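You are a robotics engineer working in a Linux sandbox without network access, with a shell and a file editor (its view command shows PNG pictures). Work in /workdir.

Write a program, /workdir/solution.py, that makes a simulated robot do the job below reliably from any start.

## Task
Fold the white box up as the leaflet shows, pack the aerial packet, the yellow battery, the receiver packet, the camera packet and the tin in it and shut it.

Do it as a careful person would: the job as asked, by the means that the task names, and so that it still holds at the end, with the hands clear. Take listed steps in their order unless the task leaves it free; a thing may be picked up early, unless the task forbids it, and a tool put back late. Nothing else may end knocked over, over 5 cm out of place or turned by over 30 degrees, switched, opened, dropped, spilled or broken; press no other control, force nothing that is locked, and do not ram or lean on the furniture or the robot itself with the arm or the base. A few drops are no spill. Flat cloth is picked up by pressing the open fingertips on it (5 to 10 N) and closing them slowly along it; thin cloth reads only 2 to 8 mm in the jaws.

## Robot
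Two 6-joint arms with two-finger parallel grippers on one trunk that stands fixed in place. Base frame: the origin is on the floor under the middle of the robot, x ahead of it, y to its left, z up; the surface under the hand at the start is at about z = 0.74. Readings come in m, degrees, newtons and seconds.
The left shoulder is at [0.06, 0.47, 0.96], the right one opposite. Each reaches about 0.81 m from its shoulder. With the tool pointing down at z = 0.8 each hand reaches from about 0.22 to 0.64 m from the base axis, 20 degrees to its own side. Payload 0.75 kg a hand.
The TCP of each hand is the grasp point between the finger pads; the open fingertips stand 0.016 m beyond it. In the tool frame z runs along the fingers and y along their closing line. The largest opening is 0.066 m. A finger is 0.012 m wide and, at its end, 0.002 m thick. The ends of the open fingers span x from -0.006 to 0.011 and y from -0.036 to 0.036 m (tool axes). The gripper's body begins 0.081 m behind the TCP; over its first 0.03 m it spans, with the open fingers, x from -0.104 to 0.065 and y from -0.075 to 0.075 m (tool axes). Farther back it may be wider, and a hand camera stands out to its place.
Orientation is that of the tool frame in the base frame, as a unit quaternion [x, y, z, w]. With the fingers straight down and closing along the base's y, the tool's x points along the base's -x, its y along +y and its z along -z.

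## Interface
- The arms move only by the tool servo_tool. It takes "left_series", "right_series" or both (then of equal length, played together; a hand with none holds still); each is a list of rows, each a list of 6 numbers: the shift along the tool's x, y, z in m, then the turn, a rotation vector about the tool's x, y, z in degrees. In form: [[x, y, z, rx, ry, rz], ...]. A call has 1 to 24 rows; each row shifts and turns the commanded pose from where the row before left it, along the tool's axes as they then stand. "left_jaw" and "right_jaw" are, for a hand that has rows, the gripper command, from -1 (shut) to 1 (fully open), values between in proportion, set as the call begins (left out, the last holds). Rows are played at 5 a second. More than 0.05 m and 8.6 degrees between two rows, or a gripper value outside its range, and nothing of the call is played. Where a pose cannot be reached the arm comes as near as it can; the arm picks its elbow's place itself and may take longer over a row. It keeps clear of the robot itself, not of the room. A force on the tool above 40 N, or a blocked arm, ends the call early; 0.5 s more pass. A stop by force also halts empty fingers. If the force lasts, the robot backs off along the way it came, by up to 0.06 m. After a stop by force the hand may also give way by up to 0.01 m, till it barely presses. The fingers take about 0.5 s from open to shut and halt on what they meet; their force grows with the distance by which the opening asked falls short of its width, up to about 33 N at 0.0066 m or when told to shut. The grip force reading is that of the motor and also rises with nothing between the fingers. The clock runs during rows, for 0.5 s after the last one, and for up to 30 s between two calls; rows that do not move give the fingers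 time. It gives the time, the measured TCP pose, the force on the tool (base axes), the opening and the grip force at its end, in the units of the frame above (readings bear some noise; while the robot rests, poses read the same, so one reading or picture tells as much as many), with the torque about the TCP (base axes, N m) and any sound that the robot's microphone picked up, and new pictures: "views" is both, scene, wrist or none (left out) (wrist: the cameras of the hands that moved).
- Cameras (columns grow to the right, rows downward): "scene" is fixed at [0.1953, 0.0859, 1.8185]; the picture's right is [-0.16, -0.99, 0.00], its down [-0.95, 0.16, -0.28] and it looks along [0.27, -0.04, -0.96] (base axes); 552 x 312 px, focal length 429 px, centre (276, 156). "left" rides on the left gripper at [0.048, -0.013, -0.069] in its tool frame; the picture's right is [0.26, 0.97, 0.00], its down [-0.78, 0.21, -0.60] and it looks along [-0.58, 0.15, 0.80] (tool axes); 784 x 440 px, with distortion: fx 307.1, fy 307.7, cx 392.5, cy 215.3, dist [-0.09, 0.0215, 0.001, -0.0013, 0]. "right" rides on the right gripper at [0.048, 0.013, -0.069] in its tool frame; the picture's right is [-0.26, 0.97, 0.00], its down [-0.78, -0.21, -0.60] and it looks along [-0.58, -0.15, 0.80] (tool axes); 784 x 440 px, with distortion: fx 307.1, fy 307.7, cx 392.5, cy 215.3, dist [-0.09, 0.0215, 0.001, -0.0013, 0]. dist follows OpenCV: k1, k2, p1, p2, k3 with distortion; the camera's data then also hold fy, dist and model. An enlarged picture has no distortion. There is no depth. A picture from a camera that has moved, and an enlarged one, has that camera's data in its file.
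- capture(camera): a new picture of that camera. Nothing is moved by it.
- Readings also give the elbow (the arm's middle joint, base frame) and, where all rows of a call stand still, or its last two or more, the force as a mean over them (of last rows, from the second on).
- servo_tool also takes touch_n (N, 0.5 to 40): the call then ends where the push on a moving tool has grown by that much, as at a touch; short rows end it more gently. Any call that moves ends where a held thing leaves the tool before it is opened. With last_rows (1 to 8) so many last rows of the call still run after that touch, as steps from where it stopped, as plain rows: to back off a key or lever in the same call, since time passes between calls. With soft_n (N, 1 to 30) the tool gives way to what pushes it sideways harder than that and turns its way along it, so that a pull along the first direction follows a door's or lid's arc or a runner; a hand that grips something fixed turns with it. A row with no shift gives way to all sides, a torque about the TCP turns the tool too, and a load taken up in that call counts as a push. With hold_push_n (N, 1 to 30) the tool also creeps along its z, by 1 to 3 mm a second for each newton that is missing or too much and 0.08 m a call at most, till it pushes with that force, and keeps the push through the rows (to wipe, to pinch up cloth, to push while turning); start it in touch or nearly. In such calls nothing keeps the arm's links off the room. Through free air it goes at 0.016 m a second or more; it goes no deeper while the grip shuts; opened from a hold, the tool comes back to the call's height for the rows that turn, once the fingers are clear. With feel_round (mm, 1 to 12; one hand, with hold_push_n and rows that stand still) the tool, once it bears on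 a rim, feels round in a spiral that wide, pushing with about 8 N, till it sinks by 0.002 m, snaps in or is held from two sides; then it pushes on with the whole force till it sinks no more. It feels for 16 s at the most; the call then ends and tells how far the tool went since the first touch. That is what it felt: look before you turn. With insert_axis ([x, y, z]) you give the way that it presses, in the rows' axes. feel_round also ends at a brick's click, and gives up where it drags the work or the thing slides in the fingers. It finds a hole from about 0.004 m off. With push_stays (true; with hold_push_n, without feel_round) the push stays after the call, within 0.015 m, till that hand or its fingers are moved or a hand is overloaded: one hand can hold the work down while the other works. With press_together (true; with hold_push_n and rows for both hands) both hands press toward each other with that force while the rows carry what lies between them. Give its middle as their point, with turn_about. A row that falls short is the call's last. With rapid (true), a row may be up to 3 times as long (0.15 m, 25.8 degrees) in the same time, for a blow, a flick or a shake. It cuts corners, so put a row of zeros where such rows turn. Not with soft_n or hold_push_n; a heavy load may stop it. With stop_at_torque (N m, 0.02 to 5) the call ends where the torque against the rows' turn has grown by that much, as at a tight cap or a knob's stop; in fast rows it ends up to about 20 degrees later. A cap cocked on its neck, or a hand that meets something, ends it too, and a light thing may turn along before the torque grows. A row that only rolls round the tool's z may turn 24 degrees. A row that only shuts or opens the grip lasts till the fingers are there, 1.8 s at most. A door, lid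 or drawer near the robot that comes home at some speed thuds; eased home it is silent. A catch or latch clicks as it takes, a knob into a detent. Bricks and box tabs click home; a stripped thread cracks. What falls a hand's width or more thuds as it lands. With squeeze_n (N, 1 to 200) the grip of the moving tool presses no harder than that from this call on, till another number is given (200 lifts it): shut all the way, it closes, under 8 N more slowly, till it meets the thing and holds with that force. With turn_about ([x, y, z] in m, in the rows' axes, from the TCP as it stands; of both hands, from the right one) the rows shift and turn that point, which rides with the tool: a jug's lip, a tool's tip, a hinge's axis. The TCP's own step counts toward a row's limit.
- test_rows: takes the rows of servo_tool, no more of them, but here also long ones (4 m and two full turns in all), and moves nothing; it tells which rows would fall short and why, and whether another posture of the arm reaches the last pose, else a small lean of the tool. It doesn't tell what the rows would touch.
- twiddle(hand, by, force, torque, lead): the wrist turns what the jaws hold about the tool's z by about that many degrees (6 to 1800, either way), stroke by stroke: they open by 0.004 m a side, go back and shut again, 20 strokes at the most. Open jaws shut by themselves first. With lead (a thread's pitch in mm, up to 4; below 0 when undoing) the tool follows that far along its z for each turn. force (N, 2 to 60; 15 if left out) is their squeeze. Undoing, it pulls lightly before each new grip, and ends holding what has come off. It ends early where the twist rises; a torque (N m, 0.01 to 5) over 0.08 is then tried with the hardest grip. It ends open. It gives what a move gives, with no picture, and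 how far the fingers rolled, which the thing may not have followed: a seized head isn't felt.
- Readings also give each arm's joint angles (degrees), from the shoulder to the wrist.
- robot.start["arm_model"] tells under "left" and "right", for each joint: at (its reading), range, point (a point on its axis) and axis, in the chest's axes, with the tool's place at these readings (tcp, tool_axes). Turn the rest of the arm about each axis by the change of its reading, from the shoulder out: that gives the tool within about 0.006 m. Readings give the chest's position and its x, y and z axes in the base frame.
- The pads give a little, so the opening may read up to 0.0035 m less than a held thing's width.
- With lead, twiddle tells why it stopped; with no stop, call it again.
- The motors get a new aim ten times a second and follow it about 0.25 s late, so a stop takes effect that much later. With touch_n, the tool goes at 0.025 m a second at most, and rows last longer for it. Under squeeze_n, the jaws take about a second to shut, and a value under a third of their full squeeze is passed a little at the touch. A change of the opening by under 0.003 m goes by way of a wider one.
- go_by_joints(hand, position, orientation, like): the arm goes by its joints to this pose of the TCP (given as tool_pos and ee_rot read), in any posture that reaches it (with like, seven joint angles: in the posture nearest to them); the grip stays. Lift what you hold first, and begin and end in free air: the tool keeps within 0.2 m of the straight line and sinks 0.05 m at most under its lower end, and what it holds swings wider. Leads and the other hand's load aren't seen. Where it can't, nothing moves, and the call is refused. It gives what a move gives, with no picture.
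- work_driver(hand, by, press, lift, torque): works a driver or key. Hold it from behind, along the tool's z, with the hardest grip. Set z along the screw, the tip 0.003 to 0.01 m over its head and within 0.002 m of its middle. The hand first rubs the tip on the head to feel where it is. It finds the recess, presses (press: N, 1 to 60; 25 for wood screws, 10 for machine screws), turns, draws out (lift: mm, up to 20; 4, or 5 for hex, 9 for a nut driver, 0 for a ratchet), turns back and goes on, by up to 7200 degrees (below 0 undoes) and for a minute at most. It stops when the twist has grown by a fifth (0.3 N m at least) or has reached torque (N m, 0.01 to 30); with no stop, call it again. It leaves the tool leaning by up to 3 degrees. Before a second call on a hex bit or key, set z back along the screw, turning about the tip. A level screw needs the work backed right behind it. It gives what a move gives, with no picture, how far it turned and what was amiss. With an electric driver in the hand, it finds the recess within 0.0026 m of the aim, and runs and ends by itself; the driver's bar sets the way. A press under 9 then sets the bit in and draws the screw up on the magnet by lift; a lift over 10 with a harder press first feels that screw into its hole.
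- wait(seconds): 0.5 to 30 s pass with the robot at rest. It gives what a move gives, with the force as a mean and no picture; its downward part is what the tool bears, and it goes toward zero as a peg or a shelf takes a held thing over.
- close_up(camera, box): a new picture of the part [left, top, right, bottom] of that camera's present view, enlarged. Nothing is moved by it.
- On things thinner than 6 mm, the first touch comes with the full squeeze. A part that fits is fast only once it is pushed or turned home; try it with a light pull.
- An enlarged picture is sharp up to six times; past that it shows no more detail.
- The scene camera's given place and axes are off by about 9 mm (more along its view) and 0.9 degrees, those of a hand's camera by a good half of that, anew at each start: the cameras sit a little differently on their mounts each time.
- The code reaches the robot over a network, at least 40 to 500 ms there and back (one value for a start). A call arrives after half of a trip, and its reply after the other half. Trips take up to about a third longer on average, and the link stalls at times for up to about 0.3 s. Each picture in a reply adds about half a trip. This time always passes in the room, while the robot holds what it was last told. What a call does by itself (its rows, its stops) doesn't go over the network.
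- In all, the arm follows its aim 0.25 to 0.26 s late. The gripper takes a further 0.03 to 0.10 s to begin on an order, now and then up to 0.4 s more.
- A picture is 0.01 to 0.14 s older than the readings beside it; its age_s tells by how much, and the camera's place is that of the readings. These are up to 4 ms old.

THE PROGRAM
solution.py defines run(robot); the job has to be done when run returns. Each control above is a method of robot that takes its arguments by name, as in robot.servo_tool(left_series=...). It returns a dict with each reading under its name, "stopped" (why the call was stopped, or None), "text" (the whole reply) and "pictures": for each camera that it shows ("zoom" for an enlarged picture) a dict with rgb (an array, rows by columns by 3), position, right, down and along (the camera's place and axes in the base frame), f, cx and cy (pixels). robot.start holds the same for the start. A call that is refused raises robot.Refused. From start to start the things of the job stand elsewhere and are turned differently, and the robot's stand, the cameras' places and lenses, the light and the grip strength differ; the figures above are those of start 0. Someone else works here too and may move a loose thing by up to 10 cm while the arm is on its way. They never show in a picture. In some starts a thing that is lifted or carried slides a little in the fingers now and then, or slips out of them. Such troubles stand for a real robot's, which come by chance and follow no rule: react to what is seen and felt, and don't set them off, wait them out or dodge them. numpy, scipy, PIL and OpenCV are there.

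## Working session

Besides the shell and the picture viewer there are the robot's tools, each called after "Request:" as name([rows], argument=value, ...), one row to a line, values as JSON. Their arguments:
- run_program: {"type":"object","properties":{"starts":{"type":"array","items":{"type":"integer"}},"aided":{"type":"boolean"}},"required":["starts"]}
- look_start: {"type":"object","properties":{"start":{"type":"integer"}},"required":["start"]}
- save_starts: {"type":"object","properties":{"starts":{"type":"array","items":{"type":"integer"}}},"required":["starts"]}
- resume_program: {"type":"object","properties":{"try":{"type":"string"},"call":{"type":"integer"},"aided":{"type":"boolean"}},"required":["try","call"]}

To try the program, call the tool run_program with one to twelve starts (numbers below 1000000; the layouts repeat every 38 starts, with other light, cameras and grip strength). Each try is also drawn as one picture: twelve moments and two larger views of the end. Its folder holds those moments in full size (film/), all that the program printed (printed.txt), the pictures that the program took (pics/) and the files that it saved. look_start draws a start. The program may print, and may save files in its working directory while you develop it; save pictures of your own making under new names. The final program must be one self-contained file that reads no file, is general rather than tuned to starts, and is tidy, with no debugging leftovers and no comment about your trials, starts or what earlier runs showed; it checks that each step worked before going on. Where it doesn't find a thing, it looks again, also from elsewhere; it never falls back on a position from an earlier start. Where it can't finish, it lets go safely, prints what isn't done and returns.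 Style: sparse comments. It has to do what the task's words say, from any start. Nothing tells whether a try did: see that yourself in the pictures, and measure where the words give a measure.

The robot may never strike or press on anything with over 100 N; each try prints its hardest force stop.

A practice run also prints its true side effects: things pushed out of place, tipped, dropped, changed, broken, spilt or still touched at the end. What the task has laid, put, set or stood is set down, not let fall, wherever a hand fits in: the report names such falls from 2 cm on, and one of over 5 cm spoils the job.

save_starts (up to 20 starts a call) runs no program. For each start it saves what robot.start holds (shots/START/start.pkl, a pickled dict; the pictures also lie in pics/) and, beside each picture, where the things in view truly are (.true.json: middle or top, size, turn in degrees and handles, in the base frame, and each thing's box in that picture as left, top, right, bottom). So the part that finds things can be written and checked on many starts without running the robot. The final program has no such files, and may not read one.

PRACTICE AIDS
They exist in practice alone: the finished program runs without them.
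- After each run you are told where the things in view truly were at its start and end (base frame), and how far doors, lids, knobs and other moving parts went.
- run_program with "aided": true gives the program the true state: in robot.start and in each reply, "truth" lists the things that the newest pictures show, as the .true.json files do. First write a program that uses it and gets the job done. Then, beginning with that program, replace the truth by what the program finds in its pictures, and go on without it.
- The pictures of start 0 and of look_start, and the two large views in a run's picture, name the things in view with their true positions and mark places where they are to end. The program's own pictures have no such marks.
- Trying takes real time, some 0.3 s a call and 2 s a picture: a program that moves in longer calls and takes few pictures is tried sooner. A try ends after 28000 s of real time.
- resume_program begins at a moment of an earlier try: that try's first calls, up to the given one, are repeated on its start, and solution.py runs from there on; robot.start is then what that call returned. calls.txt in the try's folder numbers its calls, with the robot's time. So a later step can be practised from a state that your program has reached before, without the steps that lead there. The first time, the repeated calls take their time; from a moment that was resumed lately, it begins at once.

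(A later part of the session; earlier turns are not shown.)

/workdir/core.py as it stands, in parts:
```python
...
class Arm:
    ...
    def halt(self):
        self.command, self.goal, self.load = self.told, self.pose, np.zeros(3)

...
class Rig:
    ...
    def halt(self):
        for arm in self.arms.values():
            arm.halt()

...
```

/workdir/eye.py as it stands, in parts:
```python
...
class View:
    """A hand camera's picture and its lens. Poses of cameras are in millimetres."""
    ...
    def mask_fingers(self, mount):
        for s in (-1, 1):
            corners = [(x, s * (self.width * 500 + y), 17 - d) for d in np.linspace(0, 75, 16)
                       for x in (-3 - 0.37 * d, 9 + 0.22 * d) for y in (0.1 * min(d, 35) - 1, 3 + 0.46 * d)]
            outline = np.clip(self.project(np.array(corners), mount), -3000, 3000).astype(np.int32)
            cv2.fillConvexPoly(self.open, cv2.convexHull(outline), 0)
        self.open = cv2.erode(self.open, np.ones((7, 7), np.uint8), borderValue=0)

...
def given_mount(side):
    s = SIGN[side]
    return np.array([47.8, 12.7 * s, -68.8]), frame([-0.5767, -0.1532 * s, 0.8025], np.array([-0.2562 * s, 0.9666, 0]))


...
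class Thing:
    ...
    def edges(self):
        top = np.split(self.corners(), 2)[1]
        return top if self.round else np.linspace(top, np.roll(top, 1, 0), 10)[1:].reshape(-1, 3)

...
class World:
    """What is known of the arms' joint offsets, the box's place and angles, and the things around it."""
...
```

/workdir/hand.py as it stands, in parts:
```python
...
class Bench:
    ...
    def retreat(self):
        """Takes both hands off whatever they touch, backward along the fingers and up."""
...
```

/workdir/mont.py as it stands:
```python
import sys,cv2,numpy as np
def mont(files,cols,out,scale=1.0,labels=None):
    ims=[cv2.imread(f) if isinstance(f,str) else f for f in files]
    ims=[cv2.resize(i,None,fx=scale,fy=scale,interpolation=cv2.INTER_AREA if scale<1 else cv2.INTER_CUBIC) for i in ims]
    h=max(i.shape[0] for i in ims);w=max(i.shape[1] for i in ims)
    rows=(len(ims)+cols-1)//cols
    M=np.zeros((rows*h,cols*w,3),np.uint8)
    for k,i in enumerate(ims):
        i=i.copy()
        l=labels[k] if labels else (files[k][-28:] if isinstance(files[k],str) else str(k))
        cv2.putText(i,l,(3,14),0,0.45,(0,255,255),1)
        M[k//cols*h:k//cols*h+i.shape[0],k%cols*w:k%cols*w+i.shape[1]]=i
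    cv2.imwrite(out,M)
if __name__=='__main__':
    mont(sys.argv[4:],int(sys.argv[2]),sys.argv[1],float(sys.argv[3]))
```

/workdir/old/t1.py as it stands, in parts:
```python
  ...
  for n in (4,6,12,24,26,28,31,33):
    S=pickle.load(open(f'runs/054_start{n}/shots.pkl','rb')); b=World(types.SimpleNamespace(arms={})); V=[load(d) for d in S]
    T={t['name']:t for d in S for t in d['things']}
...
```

```bash
cd /workdir && cat old/f1.py | sed -n 1,200p | cut -c1-260
```

```text
class Lever:
    def __init__(s,g,b,a,h,name,crease,out,rho,along,tilt=12,sh=8):
        s.__dict__.update(g=g,b=b,a=a,h=h,name=name,crease=np.array([*crease,0.0]),out=np.array(out,float),rho=rho,along=along,tilt=tilt,sh=sh,log=name+':')
    def tip(s): t=s.b.inv(padof(s.a,-s.b.R@s.out,s.a.width))-s.crease; return np.array([t@s.out,t[2]])
    def force(s,raw=False): F=s.b.R.T@(s.a.force if raw else s.a.feel()); return np.array([F@s.out,F[2]])
    def pose(s,p,F=(0,0),sh=None):
        sh=sh or s.sh
        return forced(s.a,tpose(s.b,s.crease+p[0]*s.out+p[1]*Z,padrot(s.out,sh,s.tilt,s.along),66,-s.out),s.b.R@(F[0]*s.out+F[1]*Z))
    def go(s,path,brace=0,**k): return s.g.move({s.a:path,s.h:held(s.b,s.h,s.out*brace)},**{'step':0.005,'free':False,**k})
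    def note(s,t=''): s.log+=f' {t}{I(s.tip())}{I(s.force())}:{ang(s.g,TN[s.name])}'
    def meet(s,far=0):
        u=s.rho+3
        s.go([s.pose((u+far,30)),s.pose((u+far,7)),s.pose((u,5))],step=0.012,free=True)
        for z in np.arange(3,-6,-1.5):
            s.go(s.pose((u,z)))
            if s.force(True)[1]>6: break
        z0=s.tip()[1]
        s.pivot=np.array([-1.5,z0]); s.go(s.arc(0,8,-3),4); s.note('met')
    def arc(s,th,n,t,r=None,sh=None):
        e=np.array([cos(th),sin(th)])
        return s.pose(s.pivot+(r or s.rho)*e,-n*e+t*np.array([-e[1],e[0]]),sh)
    def pry(s,want,upto):
        n=8; th=1
        for i in range(20):
            s.go(s.arc(th,n,1),min(0.5*n,8)); d=s.tip()-s.pivot; r=np.linalg.norm(d); now=math.degrees(math.atan2(d[1],d[0])); N=s.force()@d/r
            s.log+=f' {now:.0f}/{ang(s.g,TN[s.name]):.0f}/{n:.0f}>{N:.0f}'
            if now>upto or r<s.rho-7: break
            n+=np.clip(0.6*(want-N),-3,4)
            if N>want-3 or now>3: th+=4
        s.th,s.n=th,n; s.log+=f' n={n:.0f} r={r:.0f} L{I(s.b.R.T@s.h.feel())}'
        return r>s.rho-7
    def leave(s):
        t=s.tip(); s.go([s.pose(t+[3,2]),s.pose((s.rho+8,t[1]+2))],step=0.01,free=True); s.note('set')
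    def swing(s,top,dwell=20,deep=12,lay=25,back=True):
        def sh(th): return np.interp(th,[60,top],[s.sh,lay])
        def P(th): return s.arc(th,s.n*np.clip((75-th)/40,0,1),1+th/40,s.rho-deep*np.clip((th-40)/35,0,1),sh(th))
        for part in np.array_split(np.linspace(s.th+4,top,18),3):
            s.go([P(th) for th in part],4,step=0.008); s.note()
        if dwell: s.g.take(s.g.robot.wait(seconds=dwell))
        r=s.rho-deep
        if back: s.go([s.pose((r*cos(th),r*sin(th)+3),sh=sh(th)) for th in np.arange(top-15,55,-15)]+[s.pose((r*cos(55)+5,75)),s.pose((30,110))],step=0.012,free=True)
def flip(g,b,a,h,name,crease,out,rho,along,top,N=15,tilt=12,sh=8,**k):
    s=Lever(g,b,a,h,name,crease,out,rho,along,tilt,sh)
    g.travel(a,s.pose((rho+5,110))); g.move({a:s.pose((rho+5,30))},jaws={a:1})
    for i in range(4):
        look(g,b,a.side,(3,1)); was=ang(g,TN[name]); s.meet()
        if MOCK: s.pivot[:]=0; s.th,s.n=25,10; break
        if was>2.5:
            if s.pry(10,20): break
        else: s.pry(N+i,21)
        s.leave(); print(s.log,boxs(g)); s.log=''; s.go(s.pose((rho+5,30)),free=True)
    else: raise Trouble('no lift')
    s.swing(top,**k); print(s.log,'| set',ang(g,TN[name]),boxs(g)); return s
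def sides(g,b):
    L,R=g.arms['left'],g.arms['right']
    RL=frame(lean(-80,42),Y)
    g.travel(L,tpose(b,[0,70,130],RL)); press(g,b,L,[0,22],RL,25)
    for sg,name in ((-1,'near side'),(1,'far side')):
        flip(g,b,R,L,name,(sg*101.5,-30),sg*X,48.2,Y,140,tilt=(12,35)[sg>0])
def ear(g,b,a,sg,e,dwell=8):
    n=sg*X; name=('near','far')[sg>0]+(' front ear',' back ear')[e>0]; o=[name]
    t=(20,38)[sg>0]; R1=spin(np.cross(Z,n),6)@frame(lean(-90*e,t),e*Y); R2=frame(lean(-90*e,t),e*Y)
    def s(): o.append(f'{I(b.inv(tipof(a)))}F{I(b.R.T@a.feel())}w{a.width*1000:.0f}:{ang(g,TN[name])}/{ang(g,TN[name.split()[0]+" side"])}')
    def O(x,y,z=14): return tpose(b,[sg*x,e*y,z],R1,66,-n)
    def P(x,y,z=16,W=66): return tpose(b,[sg*x,e*y,z],R2,W,n)
    g.travel(a,O(122,120,90)); g.move({a:O(122,120,70)},jaws={a:1}); look(g,b,a.side,(3,1))
    g.move({a:O(122,120)},step=0.02)
    g.move({a:[O(100,122),O(80,115),O(66,98),O(60,76)]},step=0.01,free=False); s()
    g.move({a:[O(60,90),O(70,125),O(75,150)]},step=0.015); s()
    g.move({a:P(62,145)},step=0.02)
    g.move({a:[P(62,110),P(60,78),P(60,52)]},step=0.01,free=False); s()
    for w in (45,28,14):
        g.move({a:P(100-w/2+(w-14)*-0.13,50,16,w)},jaws={a:jawv(w)},step=0.004,rest=2,free=False)
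    s(); dwell and g.take(g.robot.wait(seconds=dwell))
    g.move({a:P(82,50,16,36)},jaws={a:jawv(36)},rest=2,free=False)
    g.move({a:P(82,65,90,36)},step=0.02); print(*o,'set',ang(g,TN[name]),ang(g,TN[name.split()[0]+" side"]),boxs(g))

def short(g,*names): return '/'.join('-' if ang(g,TN[k]) is None else f'{ang(g,TN[k]):.0f}' for k in names)
def front(g,b,a,h):
    s=Lever(g,b,a,h,'front',(0,-81.7),-Y,101,X,0)
    g.travel(a,s.pose((106,110))); g.move({a:s.pose((106,30))},jaws={a:1})
    look(g,b,a.side,(3,1)); s.meet(); s.pry(12,35); s.leave(); print(s.log,short(g,'front','rim','inner'),boxs(g))
    roll(g,b,a,h,True)
def roll(g,b,a,h,low):
    def P(p,al,w): return tpose(b,[0,-81.7+p[0],p[1]],padrot(-Y,al,0,X),w,-Y)
    def tip(): return b.inv(padof(a,-b.R@Y,a.width))[1:]+[81.7,0]
    load=np.zeros(2)
    def step(p,al,w,brace,tag,tries=3,**k):
        nonlocal load
        for i in range(tries):
            g.move({a:forced(a,P(p,al,max(w,2)),b.R@np.r_[0,load]),h:held(b,h,-Y*brace)},jaws={a:jawv(w)},step=0.008,free=False,**k)
            err=np.array(p)-tip(); load=np.clip(load+0.6*err,-16,16)
            if np.linalg.norm(err)<4 or np.linalg.norm(a.force)>28: break
        if str(tag) not in '65 80 95 45 60 75'.split(): print(tag,i,I(tip()),I(err),I((b.R.T@a.feel())[1:]),f'w{a.width*1000:.0f}',short(g,'front','rim','inner'),short(g,'near side','near front ear','far side','far front ear'))
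    if low:
        g.move({a:[P((-125,70),30,2),P((-125,25),45,2),P((-110,9),45,2)]},jaws={a:-1},step=0.02)
        g.move({a:[P((-78*cos(t),1.5+78*sin(t)),45,2) for t in (7,20,35,50)]},step=0.01,free=False)
    else:
        g.travel(a,P((-70,130),30,2)); look(g,b,a.side,(3,1)); g.move({a:P((-60,70),45,2)},jaws={a:-1})
    for t in (65,80,95): step((-76*cos(t),1.5+76*sin(t)),45,56,3,t)
    for f in range(45,151,15):
        r=np.interp(f,[45,90,135,170],[26,38,39,40]); rim=min(90,.8*f)
        B=np.array([0,49.4])+6.9*np.array([sin(rim),cos(rim)])+r*np.array([sin(f),cos(f)])+1.5*np.array([-cos(f),sin(f)])
        A=np.array([np.interp(f,[45,60],[-9,-2.5]),np.interp(f,[45,90,135,180],[34,28,20,10])])
        d=B-A; step(B,math.degrees(math.atan2(d[1],d[0])),min(66,np.linalg.norm(d)-(f>150)*3),5,f)
        if np.linalg.norm(a.force)>30: g.move({a:P(tip()+[0,60],30,50)},jaws={a:jawv(50)}); return
    def pinch(z,al,w,tag):
        g.move({a:forced(a,P((-1.5+a.width*1000,z),al,a.width*1000),b.R@np.r_[0,1,0]),h:held(b,h)},jaws={a:jawv(w)},step=0.004,turn=3,free=False,rest=3)
        print(tag,I(tip()),I((b.R.T@a.feel())[1:]),f'w{a.width*1000:.0f}',short(g,'front','rim','inner'),boxs(g))
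    pinch(9,0,24,'a'); pinch(9,0,0,'b')
    for z,al in ((9,-8),(9,4),(9,-8),(9,4),(14,0),(20,0)): pinch(z,al,0,(z,al))
    B=tip(); load*=0; step(B+[8,0],0,28,0,'open',1,rest=3)
    g.move({a:P(B+[8,90],0,28)}); print(angs(g),boxs(g))
def gripfront(g,b,a):
    RR=padrot(-Y,0,0,X); g.travel(a,tpose(b,[0,-78.3,110],RR)); g.move({a:tpose(b,[0,-78.3,80],RR)},jaws={a:0}); look(g,b,a.side,(3,1))
    g.move({a:tpose(b,[0,-78.3,22],RR)},step=0.02); g.move({a:a.goal},jaws={a:-1},rest=4); a.held=a.goal; a.down=6; brace(g,b,a,(0,0,0))
def ungrip(g,b,a):
    g.move({a:a.held},jaws={a:0},rest=3); g.move({a:(a.held[0]+0.09*Z,a.held[1])})
```

```bash
cd /workdir && sed -n '/^ 169 CK/,/^ 211 survey/p' runs/055_start4/log.txt | cut -c1-150; echo; sed -n '/^ 307 hold/,/^ 345 shot/p' runs/055_start4/log.txt | cut -c1-170 | sed 's/NS=84 NFE=88//'
```

```text
 169 CK ensure t=230
 169 hold l [-1 22 7] down 16 [-1 -1 19]
 171     l [-1 22 7] w0 F[-2 -1 20] raw20 | r [-124 -28 34] w66 F[1 2 2] raw3 FS=82 FFE=-1 FBE=-1
 173 shot r fold_side/fold/look true FS=82 FFE=-1 FBE=-1
 173   accept 0.95 140 place [400.  -74.7  -1.9] err [-1.  -2.7 -0.9] NS=0(0)
 174     l [-1 23 7] w0 F[-1 -0 19] raw19 | r [-121 -26 11] w66 F[-1 -1 3] raw3 FS=82 FFE=-1 FBE=-1
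 175     l [-1 23 7] w0 F[-1 -1 20] raw20 | r [-121 -25 10] w66 F[-0 -1 2] raw2 FS=82 FFE=-1 FBE=-1
 176     l [-1 23 7] w0 F[-1 -1 20] raw19 | r [-121 -26 7] w66 F[-2 -3 2] raw3 FS=82 FFE=-1 FBE=-1
 177     l [-1 23 7] w0 F[-1 1 20] raw19 | r [-122 -25 6] w66 F[-2 -5 7] raw8 FS=82 FFE=-1 FBE=-1
 178     l [-1 23 7] w0 F[-1 -1 18] raw17 | r [-122 -25 6] w66 F[-3 -8 14] raw14 FS=82 FFE=-1 FBE=-1
 179     l [-2 23 7] w0 F[9 -5 13] raw17 | r [-116 -24 7] w66 F[-13 -7 6] raw16 FS=82 FFE=-1 FBE=-1
 180     l [-1 23 6] w0 F[8 -3 17] raw20 | r [-116 -24 7] w66 F[-12 -5 -1] raw12 FS=82 FFE=-1 FBE=-1
 181     l [0 24 7] w0 F[9 0 18] raw20 | r [-114 -25 8] w66 F[-14 -5 -4] raw15 NS=1 FS=82 FFE=-1 FBE=-1
 182     l [0 24 7] w0 F[10 -4 19] raw22 | r [-114 -24 8] w66 F[-14 -5 -4] raw16 NS=1 FS=82 FFE=-1 FBE=-1
 183     l [0 24 7] w0 F[10 -5 18] raw21 | r [-114 -24 9] w66 F[-14 -3 -4] raw16 NS=2 FS=82 FFE=-1 FBE=-1
 184     l [1 25 7] w0 F[12 -5 17] raw22 | r [-114 -25 10] w66 F[-15 -1 -5] raw16 NS=5 FS=82 FFE=-1 FBE=-1
 185     l [1 25 7] w0 F[11 -4 18] raw21 | r [-113 -24 14] w66 F[-14 0 -5] raw15 NS=8 FS=82 FFE=-1 FBE=-1
 186     l [0 25 7] w0 F[12 -3 19] raw24 | r [-112 -25 18] w66 F[-16 -2 -4] raw16 NS=12 FS=82 FFE=-1 FBE=-1
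 187     l [-1 25 7] w0 F[9 -1 19] raw22 | r [-91 -28 27] w66 F[-0 1 -2] raw2 FS=82 FFE=-1 FBE=-1
 187 pry near side (15, 20) False turned 14 push 14 FS=82 FFE=-1 FBE=-1
 188     l [0 26 7] w0 F[-4 5 25] raw24 | r [-122 -24 38] w66 F[-0 0 -3] raw3 FS=82 FFE=-1 FBE=-1
 190 shot r fold_side/fold/look true FS=82 FFE=-1 FBE=-1
 190   accept 0.94 134 place [402.3 -72.9  -0.8] err [-1.7 -3.9 -0.8] NS=0(0)
 191     l [-2 23 7] w0 F[-2 2 23] raw22 | r [-120 -24 15] w66 F[-2 -3 3] raw3 FS=82 FFE=-1 FBE=-1
 192     l [-2 24 7] w0 F[-2 3 23] raw22 | r [-122 -25 9] w66 F[-2 -4 1] raw5 FS=82 FFE=-1 FBE=-1
 193     l [-2 24 7] w0 F[-2 1 23] raw22 | r [-123 -26 7] w66 F[-2 -3 2] raw4 FS=82 FFE=-1 FBE=-1
 194     l [-2 24 7] w0 F[-2 2 21] raw20 | r [-122 -25 7] w66 F[-2 -4 3] raw5 FS=82 FFE=-1 FBE=-1
 195     l [-1 24 7] w0 F[-1 1 21] raw20 | r [-122 -24 7] w66 F[-3 -5 18] raw17 FS=82 FFE=-1 FBE=-1
 196     l [-2 24 7] w0 F[8 -3 16] raw19 | r [-116 -26 6] w66 F[-12 -6 5] raw14 FS=82 FFE=-1 FBE=-1
 197     l [-1 24 7] w0 F[7 -3 17] raw19 | r [-116 -26 7] w66 F[-10 -1 -4] raw11 FS=82 FFE=-1 FBE=-1
 198     l [-1 24 7] w0 F[5 -2 18] raw19 | r [-115 -25 8] w66 F[-9 0 -3] raw10 NS=1 FS=82 FFE=-1 FBE=-1
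 199     l [-1 24 7] w0 F[5 -0 18] raw19 | r [-116 -25 10] w66 F[-10 1 -5] raw11 NS=4 FS=82 FFE=-1 FBE=-1
 200     l [-1 24 8] w0 F[5 0 18] raw19 | r [-115 -26 13] w66 F[-10 1 -5] raw11 NS=7 FS=82 FFE=-1 FBE=-1
 201     l [-1 24 8] w0 F[7 1 19] raw20 | r [-115 -26 15] w66 F[-10 2 -6] raw12 NS=10 FS=82 FFE=-1 FBE=-1
 202     l [-1 24 7] w0 F[9 -0 18] raw19 | r [-114 -27 17] w66 F[-11 2 -7] raw13 NS=13 FS=82 FFE=-1 FBE=-1
 203     l [-1 24 7] w0 F[10 -1 15] raw19 | r [-114 -28 18] w66 F[-11 2 -6] raw13 NS=14 FS=82 FFE=-1 FBE=-1
 204     l [-1 24 6] w0 F[9 -3 16] raw20 | r [-112 -28 20] w66 F[-12 2 -5] raw13 NS=17 FS=82 FFE=-1 FBE=-1
 205     l [-1 24 6] w0 F[9 -1 16] raw19 | r [-111 -29 23] w66 F[-13 1 -5] raw13 NS=21 FS=82 FFE=-1 FBE=-1
 205 pry near side (10, 20) True turned 21 push 11 NS=21 FS=82 FFE=-1 FBE=-1
 206     l [-1 24 7] w0 F[3 3 20] raw22 | r [-44 -28 37] w66 F[0 -0 2] raw3 NS=5 FS=82 FFE=-1 FBE=-1
 208     l [-1 24 6] w0 F[-4 6 21] raw23 | r [-102 -24 114] w66 F[1 0 -2] raw2 NS=5 FS=81 FFE=-1 FBE=-1
 211 shot r ensure/survey/top_view true NS=5 FS=81 FFE=-1 FBE=-1
 211   accept 0.52 117 place [404.1 -71.8   1.1] err [-0.9 -2.8 -0.9] NS=79(5)
 211 survey NS=79(5)

 307 hold r [0 -55 7] down 11 [-7 -8 22]
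 309     l [89 117 104] w66 F[-7 4 1] raw8 | r [1 -55 7] w0 F[-7 -7 20] raw23  FS=82 FFE=85 FBE=-1
 310     l [89 117 77] w66 F[2 -1 1] raw3 | r [1 -55 7] w0 F[-8 -7 21] raw23  FS=82 FFE=85 FBE=-1
 312 shot l ensure/fold_ear/look true  FS=82 FFE=85 FBE=-1
 312   accept 0.60 56 place [402.3 -71.8   2. ] err [-6.7  0.2  0. ] 
 313     l [90 115 20] w66 F[1 -1 1] raw2 | r [2 -55 7] w0 F[-10 -2 20] raw23  FFE=85 FBE=-1
 314     l [29 80 23] w66 F[-5 4 2] raw6 | r [2 -55 7] w0 F[-10 -3 18] raw21  FS=82 FFE=85 FBE=99
 315     l [39 150 18] w66 F[5 -4 -4] raw7 | r [2 -55 7] w0 F[-8 -3 19] raw22 NFE=88 FFE=85 FBE=49
 316     l [97 139 23] w66 F[-4 3 1] raw6 | r [2 -55 7] w0 F[-8 -1 19] raw22 NFE=88 FFE=85 FBE=49
 317     l [88 77 17] w66 F[-8 4 2] raw10 | r [5 -56 8] w0 F[-5 -0 17] raw18  FS=80 FFE=85 FBE=85
 318     l [101 61 17] w55 F[-3 14 5] raw16 | r [9 -61 7] w0 F[-4 -5 20] raw21 front=1  FS=82 FFE=85 FBE=91
 319     l [101 61 17] w55 F[9 3 -2] raw11 | r [9 -61 7] w0 F[-5 -5 22] raw24 front=1  FS=82 FFE=85 FBE=91
 320     l [103 59 17] w55 F[-4 11 3] raw13 | r [9 -61 7] w0 F[-4 -6 20] raw22 front=1  FS=82 FFE=85 FBE=92
 321     l [104 57 16] w55 F[-4 12 4] raw14 | r [9 -61 7] w0 F[-4 -7 21] raw23 front=1  FS=82 FFE=85 FBE=92
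 322     l [104 58 17] w55 F[13 -2 -3] raw15 | r [9 -61 7] w0 F[-5 -7 22] raw23 front=1  FS=82 FFE=85 FBE=92
 323     l [102 59 16] w55 F[15 -1 -4] raw16 | r [9 -61 7] w0 F[-5 -6 19] raw21 front=1  FS=82 FFE=85 FBE=92
 324 !! stopped in row 6 (left hand): the held thing left the tool; the commanded pose is now the measured o
 325     l [84 98 107] w42 F[0 -1 -3] raw3 | r [6 -58 8] w0 F[3 5 11] raw12 front=1  FS=82 FFE=84 FBE=51
 327     l [51 130 171] w66 F[-4 5 -0] raw6 | r [6 -58 8] w0 F[3 4 11] raw12 front=1  FS=82 FFE=84 FBE=51
 329 shot l ensure/survey/top_view true front=1  FS=82 FFE=84 FBE=51
 329   accept 0.52 95 place [410.  -73.2  -1.7] err [-8.   1.8  0.3] FS=82(82) FBE=88(51)
 329 survey FS=82(82) FBE=88(51)
 329 hold r [2 -57 7] down 11 [2 5 11]
 332 shot l ensure/fold_ear/look true front=1  FS=82 FFE=84 FBE=51
 332   accept 0.61 73 place [410.9 -73.2  -1.8] err [-7.1  1.8  0.2] 
 333     l [95 143 18] w66 F[-4 2 2] raw5 | r [2 -58 7] w0 F[2 1 13] raw13 front=1 NFE=88 FFE=84 FBE=51
 334     l [89 77 19] w66 F[-10 5 2] raw13 | r [3 -58 7] w0 F[4 2 9] raw11 front=1  FS=78 FFE=84 FBE=83
 335     l [95 59 14] w52 F[-7 11 3] raw14 | r [3 -60 7] w0 F[1 -4 15] raw16  FS=76 FFE=84 FBE=103
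 336     l [81 47 13] w42 F[7 -5 -3] raw11 | r [3 -60 7] w0 F[3 -0 13] raw14  FS=70 FFE=84 FBE=128
 337     l [88 46 18] w28 F[-8 6 1] raw12 | r [3 -60 7] w0 F[3 -0 12] raw13  FS=69 FFE=84 FBE=128
 338     l [93 46 17] w13 F[-8 6 2] raw11 | r [3 -60 7] w0 F[3 -1 12] raw13  FS=69 FFE=84 FBE=126
 339     l [88 49 15] w28 F[9 -5 -3] raw12 | r [3 -60 8] w0 F[2 -1 12] raw13  FS=69 FFE=84 FBE=123
 340     l [84 48 15] w42 F[7 -5 -3] raw11 | r [3 -60 8] w0 F[2 -1 12] raw13  FS=69 FFE=84 FBE=128
 341     l [82 101 98] w42 F[-0 -1 -3] raw4 | r [3 -60 8] w0 F[3 -1 12] raw13  FS=69 FFE=84 FBE=73
 343     l [51 139 168] w66 F[7 -6 1] raw10 | r [3 -60 8] w0 F[2 -1 13] raw13  FS=69 FFE=84 FBE=73
 345 shot l ensure/survey/top_view true  FS=69 FFE=84 FBE=73
```

```bash
cd /workdir && sed -n '/^ 491 shot/,/^ 565/p' runs/055_start4/log.txt | cut -c1-190 | sed -E 's/[NF]BE=[0-9]+//g; s/l \[[-0-9 ]*\] w0 F(\[[-0-9 ]*\]) raw[0-9]+/l\1/'
```

```text
 491 shot r run/get_under/look true front=1 rim=17 inner=1 NS=84 NFE=88  FS=82 FFE=84 
 491   accept 0.66 29 place [409.6 -71.1   0.8] err [-10.4   2.9  -0.2] front=9(1)
 492     l[-0 -1 18] | r [0 -194 9] w0 F[-4 -1 2] raw4 front=1 rim=17 inner=1 NS=84 NFE=88  FS=82 FFE=84 
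 493     l[-1 4 22] | r [4 -137 59] w0 F[-0 -4 -2] raw5 front=23 rim=42 inner=11 NS=84 NFE=88  FS=82 FFE=84 
 494     l[-3 7 22] | r [2 -136 52] w56 F[-1 -4 6] raw6 front=46 rim=38 inner=8 NS=84 NFE=88  FS=82 FFE=84 
 495     l[-2 8 22] | r [3 -117 57] w56 F[1 -3 0] raw3 front=62 rim=36 inner=8 NS=84 NFE=88  FS=82 FFE=84 
 496     l[-2 7 21] | r [2 -94 59] w56 F[-2 -4 3] raw5 front=80 rim=33 inner=7 NS=84 NFE=88  FS=81 FFE=88 
 497     l[-2 10 19] | r [3 -76 55] w50 F[-3 -3 5] raw7 front=91 rim=34 inner=6 NS=84 NFE=98  FS=81 FFE=95 
 498     l[-2 10 18] | r [2 -70 51] w50 F[-2 -6 2] raw7 front=93 rim=43 inner=9 NS=82 NFE=120  FS=81 FFE=111 
 499     l[-2 9 20] | r [2 -62 48] w52 F[-1 -6 3] raw6 front=97 rim=52 inner=10 NS=76 NFE=127  FS=80 FFE=142 
 500     l[-1 10 17] | r [2 -61 47] w52 F[-11 -16 23] raw28 front=98 rim=57 inner=13 NS=76 NFE=130  FS=78 FFE=143 
 501     l[-3 10 19] | r [3 -61 47] w52 F[-7 -13 19] raw21 front=98 rim=57 inner=14 NS=76 NFE=130  FS=77 FFE=138 
 502     l[-3 10 19] | r [3 -61 46] w53 F[-6 -12 22] raw22 front=98 rim=58 inner=14 NS=77 NFE=131  FS=76 FFE=136 
 503     l[-1 8 18] | r [3 -60 49] w48 F[-12 -18 35] raw38 front=98 rim=59 inner=15 NS=77 NFE=132  FS=76 FFE=135 
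 509     r [-14 -116 168] w66 F[1 0 -2] raw2 front=56 rim=35 inner=1 NS=78 NFE=88  FS=78 FFE=85 
 511 shot r ensure/survey/top_view true front=56 rim=35 inner=1 NS=78 NFE=88  FS=78 
 515 shot r survey/find_box/wide_view true rim=35 inner=1  
 515   accept 0.40 110 place [406.  -28.5   0.9] err [-8.   1.5  0.9] 
 518 shot r ensure/survey/top_view true front=56 rim=35 inner=1 NS=78 NFE=88 FFE=85
 518   accept 0.56 143 place [410.2 -27.7   1.3] err [-3.8  2.3  1.3] front=60(56) rim=50(35) inner=10(1)
 518 survey front=60(56) rim=50(35) inner=10(1)
 518 slide [410.2 -27.7   1.3] -> [398. -67.   0.]
 520     l[-1 0 2] front=56 rim=35 inner=1 NFE=88
 522     r [1 -15 99] w0 F[-2 -4 1] raw4 front=56 rim=35 inner=1 NS=78 NFE=88 FS=78 FFE=85
 523     l[1 -0 3] | r [-1 -17 11] w0 F[1 0 0] raw2 front=56 rim=35 inner=1 NS=78 NFE=88 FS=78 FFE=85
 524     l[-4 2 15] | r [-1 -17 5] w0 F[-0 -2 10] raw10 front=56 rim=35 inner=1 NS=78 NFE=88 FS=78 FFE=85
 525     l[-6 2 13] | r [-2 -17 5] w0 F[-1 -3 11] raw12 front=56 rim=35 inner=1 NS=78 NFE=88 FS=78 FFE=85
 526     l[-3 4 3] | r [-5 -28 6] w0 F[4 4 1] raw6 front=55 rim=35 inner=1 NS=78 NFE=88 FS=78 FFE=85
 527     l[-2 5 7] | r [-12 -39 6] w0 F[5 4 2] raw8 front=55 rim=34 inner=1 NS=78 NFE=88 FS=78 FFE=85
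 528     l[-2 7 11] | r [-16 -52 6] w0 F[4 6 5] raw9 front=54 rim=34 inner=1 NS=78 NFE=88 FS=78 FFE=85
 529     l[-2 6 10] | r [-17 -54 5] w0 F[2 4 5] raw7 front=54 rim=34 inner=1 NS=78 NFE=88 FS=78 FFE=85
 530     l[0 -0 -3] | r [-14 -54 100] w0 F[-1 1 -2] raw3 front=54 rim=34 inner=1 NS=78 NFE=88 FS=78 FFE=85
 533     r [-18 -120 176] w66 F[4 4 1] raw6 front=54 rim=34 inner=1 NS=78 NFE=88 FS=78 FFE=85
 535 shot r station/slide/top_view true front=54 rim=34 inner=1 NS=78 NFE=88 FS=78 FFE=85
 535   accept 0.53 144 place [400.1 -63.5  -0.4] err [-2.9 -2.5  0.6] 
 538     l[-2 3 3] front=54 NS=78 NFE=88  FS=78 FFE=85 
 539     l[-6 7 19] front=54 NS=78 NFE=88  FS=78 FFE=85 
 540     l[-6 2 20] front=54 NS=78 NFE=88  FS=78 FFE=85 
 541     l[-7 4 25] front=54 NS=78 NFE=88  FS=78 FFE=85 
 541 hold l [-1 45 7] down 17 [-7 4 25]
 544 shot r run/get_under/look true front=54 rim=34 inner=1 NS=78 NFE=88  FS=78 FFE=85 
 544   accept 0.32 27 place [399.7 -64.   -0.1] err [-4.3 -2.   0.9] 
 545     l[-6 4 23] | r [-2 -143 68] w0 F[0 1 0] raw1 front=54 rim=34 inner=1 NS=78 NFE=88  FS=78 FFE=85 
 546     l[-6 7 22] | r [0 -134 50] w55 F[-2 -2 2] raw3 front=54 rim=34 inner=1 NS=78 NFE=88  FS=78 FFE=85 
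 547     l[-5 6 20] | r [1 -115 56] w55 F[-0 -1 -2] raw3 front=65 rim=34 inner=1 NS=78 NFE=88  FS=78 FFE=85 
 548     l[-5 6 20] | r [1 -95 59] w55 F[-5 -3 2] raw5 front=79 rim=35 inner=1 NS=78 NFE=88  FS=78 FFE=87 
 549     l[-5 10 21] | r [3 -75 55] w50 F[-4 -3 2] raw6 front=90 rim=39 inner=2 NS=78 NFE=95  FS=78 FFE=95 
 550     l[-3 8 21] | r [4 -70 52] w50 F[-5 -7 3] raw8 front=92 rim=42 inner=9 NS=79 NFE=99  FS=79 FFE=99 
 551     l[-4 6 22] | r [4 -65 49] w52 F[-1 -5 2] raw4 front=93 rim=56 inner=8 NS=80 NFE=107  FS=80 FFE=108 
 552     l[-4 7 23] | r [5 -63 48] w52 F[-6 -13 13] raw18 front=93 rim=52 inner=25 NS=81 NFE=108  FS=81 FFE=109 
 553     l[-2 7 22] | r [4 -62 46] w52 F[-3 -11 17] raw17 front=93 rim=54 inner=25 NS=81 NFE=109  FS=81 FFE=109 
 554     l[-4 8 23] | r [5 -62 45] w52 F[-1 -13 19] raw20 front=93 rim=55 inner=27 NS=82 NFE=109  FS=82 FFE=110 
 555     l[-2 6 21] | r [5 -61 45] w48 F[-10 -18 29] raw34 front=92 rim=50 inner=40 NS=83 NFE=108  FS=83 FFE=109 
 561     r [-13 -115 170] w66 F[2 1 -2] raw3 front=56 rim=35 inner=21 NS=84 NFE=88  FS=82 FFE=85 
 563 shot r ensure/survey/top_view true front=56 rim=35 inner=21 NS=84  FS=82 FFE=85 
 563   accept 0.64 134 place [391.2 -41.2  -0.3] err [-3.8 -3.2 -0.3] front=57(56) rim=48(35) inner=8(21)
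 563 survey front=57(56) rim=48(35) inner=8(21)
 563 slide [391.2 -41.2  -0.3] -> [398. -67.   0.]
 565     l[4 -3 -2] front=56 rim=35 inner=21 NFE=88 FFE=85
```

```bash
cd /workdir && cat runs/043_start9/printed.txt | cut -c1-150; cat runs/042_start9/printed.txt | cut -c1-150 | tail -22
```

```text
press z=6.9 12:[3 -3 18][2 -2 18] 15:[4 -4 19][3 -3 20] 17:[3 -4 20][3 -4 20]
90 0 [44 57] [0 -4] [-5 6] w53 91/72/9 85/107/85/104
105 1 [44 45] [0 -3] [-4 12] w49 91/85/12 91/109/90/106
120 2 [42 40] [-1 -8] [-4 25] w44 91/84/22 92/106/92/104
135 2 [38 13] [-2 10] [-3 1] w39 88/96/44 90/90/90/90
!! 350.1 stopped in row 2 (right hand): the held thing left the tool; the commanded pose is now the
150 0 [31 15] [-3 1] [1 2] w32 89/97/51 90/90/90/90
!! 351.1 stopped in row 3 (right hand): the held thing left the tool; the commanded pose is now the
a [26 15] [1 1] w27 89/97/59 [409, -65, 741] -4 0
b [19 15] [-5 15] w15 90/72/98 [410, -62, 741] -3 0
(9, -8) [17 16] [-5 -1] w13 91/69/104 [410, -61, 742] -3 0
(9, 4) [14 16] [1 -5] w9 90/67/112 [410, -61, 741] -3 0
>> heard: click, click
(9, -8) [13 17] [-3 -2] w9 90/80/101 [410, -61, 743] -3 1
(9, 4) [14 16] [6 -12] w9 90/79/102 [410, -61, 741] -3 0
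(14, 0) [13 18] [-3 -6] w8 90/79/101 [410, -61, 743] -3 1
(20, 0) [12 20] [3 -13] w8 90/79/101 [409, -62, 744] -3 2
open 0 [23 27] [-3 -7] [-3 -2] w28 90/79/100 89/90/89/90
wall_top=79 inner_wall=100 front_wall=90 N_side=89 N_back_ear=-1 F_side=89 F_front_ear=90 N_front_ear=90 [408, -61, 741] -3 0
press z=6.9 12:[3 -4 16][3 -4 15] 16:[4 -4 21][4 -4 21]
45 0 [20 75] [2 -1] [-2 2] w50 78/61/2 82/100/83/100
60 0 [29 70] [1 -0] [-4 -1] w50 86/62/2 82/100/83/100
75 0 [39 65] [-0 -2] [-3 1] w52 90/68/3 82/103/84/101
90 1 [46 55] [-1 -2] [-3 7] w53 91/69/15 85/106/85/103
105 0 [44 42] [-0 -0] [-4 9] w50 88/91/13 92/102/91/100
120 2 [42 35] [-1 -3] [2 17] w45 88/83/33 92/100/92/99
135 2 [36 16] [-2 8] [-4 1] w38 89/96/44 90/91/90/91
150 0 [28 19] [-2 0] [-7 -2] w29 89/96/50 90/91/90/91
165 0 [20 18] [-3 -1] [-6 -0] w21 90/96/61 90/91/90/91
180 2 [13 18] [-5 -2] [22 8] w21 89/96/64 90/90/90/90
shut 0 [12 19] [-3 -2] [15 3] w21 89/94/66 90/90/90/90
open 0 [20 20] [-3 -3] [5 -1] w29 88/93/56 90/90/90/90
inner_wall=37 wall_top=56 front_wall=55 N_back_ear=-1 N_side=82 F_front_ear=89 F_side=84 N_front_ear=89 [402, -72, 741] -3 0
```

```bash
cd /workdir
python3 mont.py v/a.png 2 0.9 runs/055_start4/pics/{211_right,329_left,518_right,463_right,396_left,648_right}.png
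```

```text
[ WARN:0@0.010] global loadsave.cpp:275 findDecoder imread_('runs/055_start4/pics/211_right.png'): can't open/read file: check file path/integrity
[ WARN:0@0.010] global loadsave.cpp:275 findDecoder imread_('runs/055_start4/pics/329_left.png'): can't open/read file: check file path/integrity
[ WARN:0@0.010] global loadsave.cpp:275 findDecoder imread_('runs/055_start4/pics/518_right.png'): can't open/read file: check file path/integrity
[ WARN:0@0.010] global loadsave.cpp:275 findDecoder imread_('runs/055_start4/pics/463_right.png'): can't open/read file: check file path/integrity
[ WARN:0@0.010] global loadsave.cpp:275 findDecoder imread_('runs/055_start4/pics/396_left.png'): can't open/read file: check file path/integrity
[ WARN:0@0.010] global loadsave.cpp:275 findDecoder imread_('runs/055_start4/pics/648_right.png'): can't open/read file: check file path/integrity
Traceback (most recent call last):
  File "/workdir/mont.py", line 15, in <module>
    mont(sys.argv[4:],int(sys.argv[2]),sys.argv[1],float(sys.argv[3]))
    ~~~~^^^^^^^^^^^^^^^^^^^^^^^^^^^^^^^^^^^^^^^^^^^^^^^^^^^^^^^^^^^^^^
  File "/workdir/mont.py", line 4, in mont
    ims=[cv2.resize(i,None,fx=scale,fy=scale,interpolation=cv2.INTER_AREA if scale<1 else cv2.INTER_CUBIC) for i in ims]
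         ~~~~~~~~~~^^^^^^^^^^^^^^^^^^^^^^^^^^^^^^^^^^^^^^^^^^^^^^^^^^^^^^^^^^^^^^^^^^^^^^^^^^^^^^^^^^^^^^^
cv2.error: OpenCV(4.12.0) /io/opencv/modules/imgproc/src/resize.cpp:4208: error: (-215:Assertion failed) !ssize.empty() in function 'resize'
```

View /workdir/v/a.png

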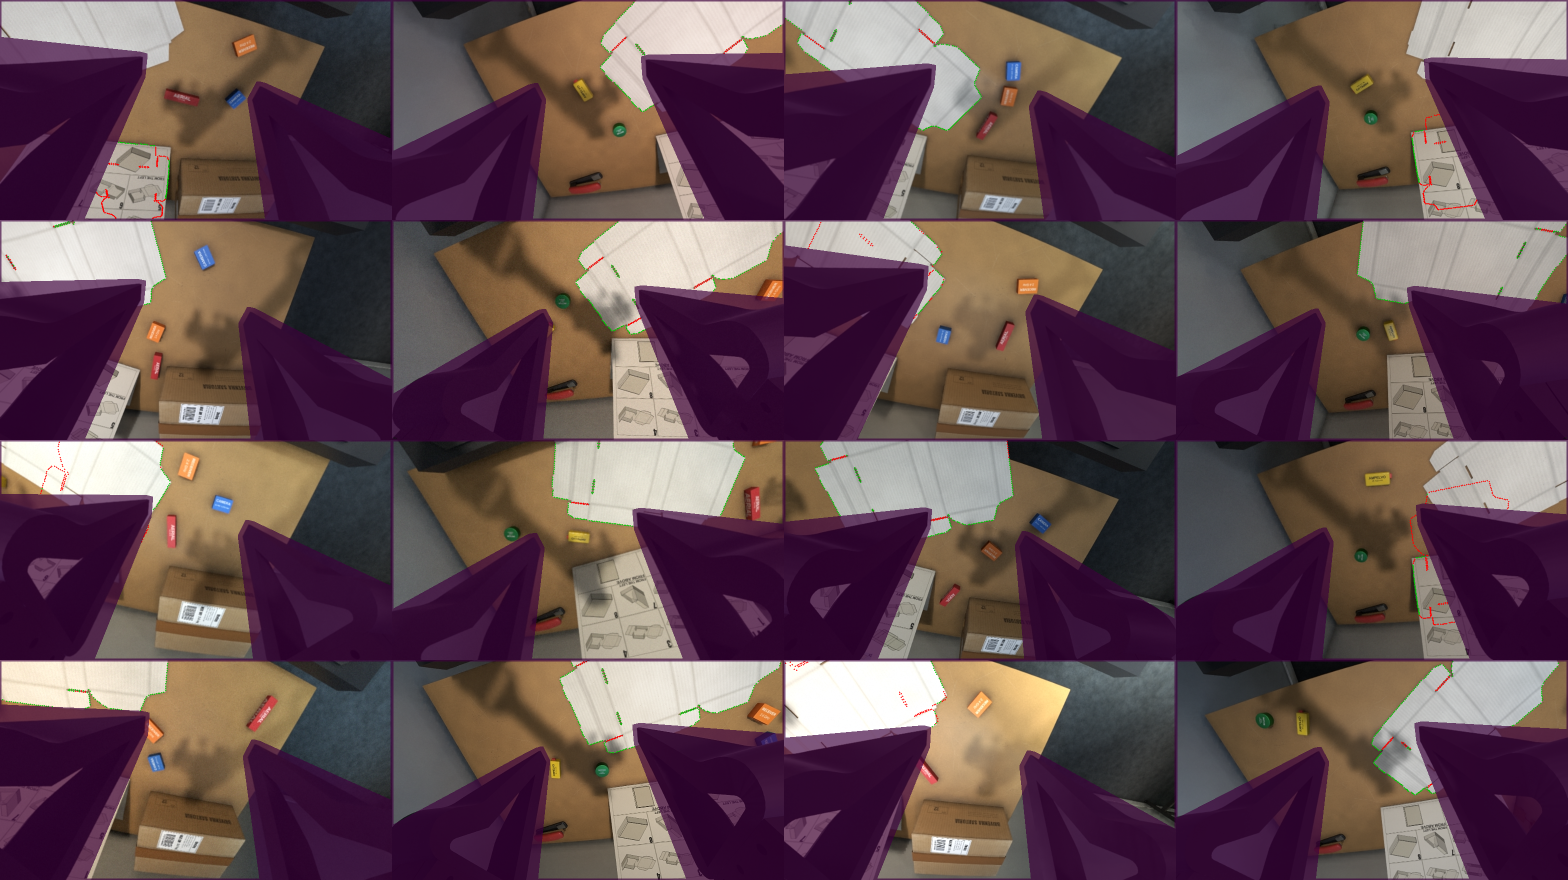

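```bash
cd /workdir && ls runs/055_start4/pics | grep png | tr '\n' ' '; ls -la runs/055_start4; sed -n '208,213p' runs/055_start4/calls.txt
```

```text
000_left.png 000_right.png 000_scene.png 005_right.png 009_right.png 012_right.png 016_right.png 022_left.png 026_left.png 029_left.png 033_left.png 038_left.png 042_right.png 050_left.png 073_left.png 079_right.png 102_right.png 130_right.png 146_right.png 157_right.png 175_right.png 198_right.png 204_right.png 222_right.png 245_right.png 249_right.png 268_right.png 288_right.png 301_right.png 318_right.png 323_right.png 340_right.png 353_left.png 371_left.png 374_left.png 388_left.png 393_left.png 397_left.png 414_right.png 423_left.png 437_left.png 442_left.png 460_left.png 463_left.png 476_left.png 480_left.png 497_left.png 512_right.png 529_right.png 541_right.png 561_right.png 566_right.png 569_right.png 586_right.png 596_right.png 615_right.png 632_right.png 639_right.png 644_right.png 661_right.png 668_right.png 703_right.png total 1880
drwxr-xr-x  4 agent agent    4096 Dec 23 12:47 .
drwxr-xr-x 67 agent agent    4096 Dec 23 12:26 ..
-rw-r--r--  1 agent agent   14371 Jan  1  1970 calls.txt
drwxr-xr-x  2 agent agent    4096 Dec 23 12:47 film
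-rw-r--r--  1 agent agent 1338880 Jan  1  1970 film.png
-rw-r--r--  1 agent agent   51428 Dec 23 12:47 log.txt
drwxr-xr-x  2 agent agent    4096 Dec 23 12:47 pics
-rw-r--r--  1 agent agent    1293 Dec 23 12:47 printed.txt
-rw-r--r--  1 agent agent  399914 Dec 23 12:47 shots.pkl
-rw-r--r--  1 agent agent   92938 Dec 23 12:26 solution.py
208 294.4 s servo_tool
209 295.7 s go_by_joints
210 296.9 s wait
211 297.0 s capture
212 298.5 s go_by_joints
213 299.9 s servo_tool
```

```bash
cd /workdir && cat > off.py <<'E'
"""offline helpers"""
import sys,pickle,glob,json,types,copy,time
from main import *
np.set_printoptions(precision=1,suppress=True,linewidth=190)
def load(run):
    run=glob.glob(f'/workdir/runs/{run}')[0]; S=pickle.load(open(run+'/shots.pkl','rb'))
    P=sorted(p for p in glob.glob(run+'/pics/*.png') if '/000_' not in p and 'scene' not in p); P.sort(key=lambda p:int(p.split('/')[-1].split('_')[0]))
    for s,p in zip(S,P[len(P)-len(S):]): s['file']=p; s['run']=run.split('/')[-1]; assert s['side'] in p,(p,s['n'])
    return {s['n']:s for s in S}
def restore(s):
    j=json.load(open(s['file'][:-3]+'json')); j=j.get('camera',j); bgr=cv2.imread(s['file'])
    pic=dict(j,rgb=bgr[...,::-1]); v=View(pic,types.SimpleNamespace(side=s['side'],joints=s['joints'],width=s['width'])); v.balls=s['balls']; v.bgr=bgr
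    w=World(types.SimpleNamespace(arms={})); vars(w).update(copy.deepcopy(s['world'])); v.mask_fingers(w.mounts.get(v.side) or given_mount(v.side))
    return w,v
def draw(v,f=None,scale=1,text=''):
    o=cv2.resize(v.bgr,None,fx=scale,fy=scale,interpolation=cv2.INTER_CUBIC)
    if f is not None and hasattr(f,'hits'):
        for u,h in zip(f.edges.pixels,f.hits): cv2.circle(o,(int((u[0]+.5)*scale),int((u[1]+.5)*scale)),1+(scale>1),(0,200,0) if h else (0,0,255),-1)
    cv2.putText(o,text,(5,o.shape[0]-10),0,0.6,(0,255,255),1); return o
def grid(ims,cols,scale=1,name='/workdir/v/a.png'):
    ims=[cv2.resize(i,None,fx=scale,fy=scale,interpolation=cv2.INTER_AREA) for i in ims]
    while len(ims)%cols: ims.append(ims[0]*0)
    cv2.imwrite(name,np.vstack([np.hstack(ims[i:i+cols]) for i in range(0,len(ims),cols)]))
E
cat runs/055_start4/pics/245_right.json | head -c 600; python3 - <<'E'
from off import *
S=load('055_start4'); ims=[]
for n in (211,329,518,463,396,648):
    w,v=restore(S[n]); ims.append(draw(v,text=str(n)))
grid(ims,2)
E
```

```text
{"position": [0.3147, -0.2091, 0.9861], "right": [-0.9656, 0.2597, 0.0122], "down": [0.2157, 0.7741, 0.5951], "along": [0.1451, 0.5773, -0.8035], "f": 307.1, "cx": 392.5, "cy": 215.3, "fy": 307.7, "dist": [-0.09, 0.0215, 0.001, -0.0013, 0], "model": "radial", "age_s": 0.042}
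```

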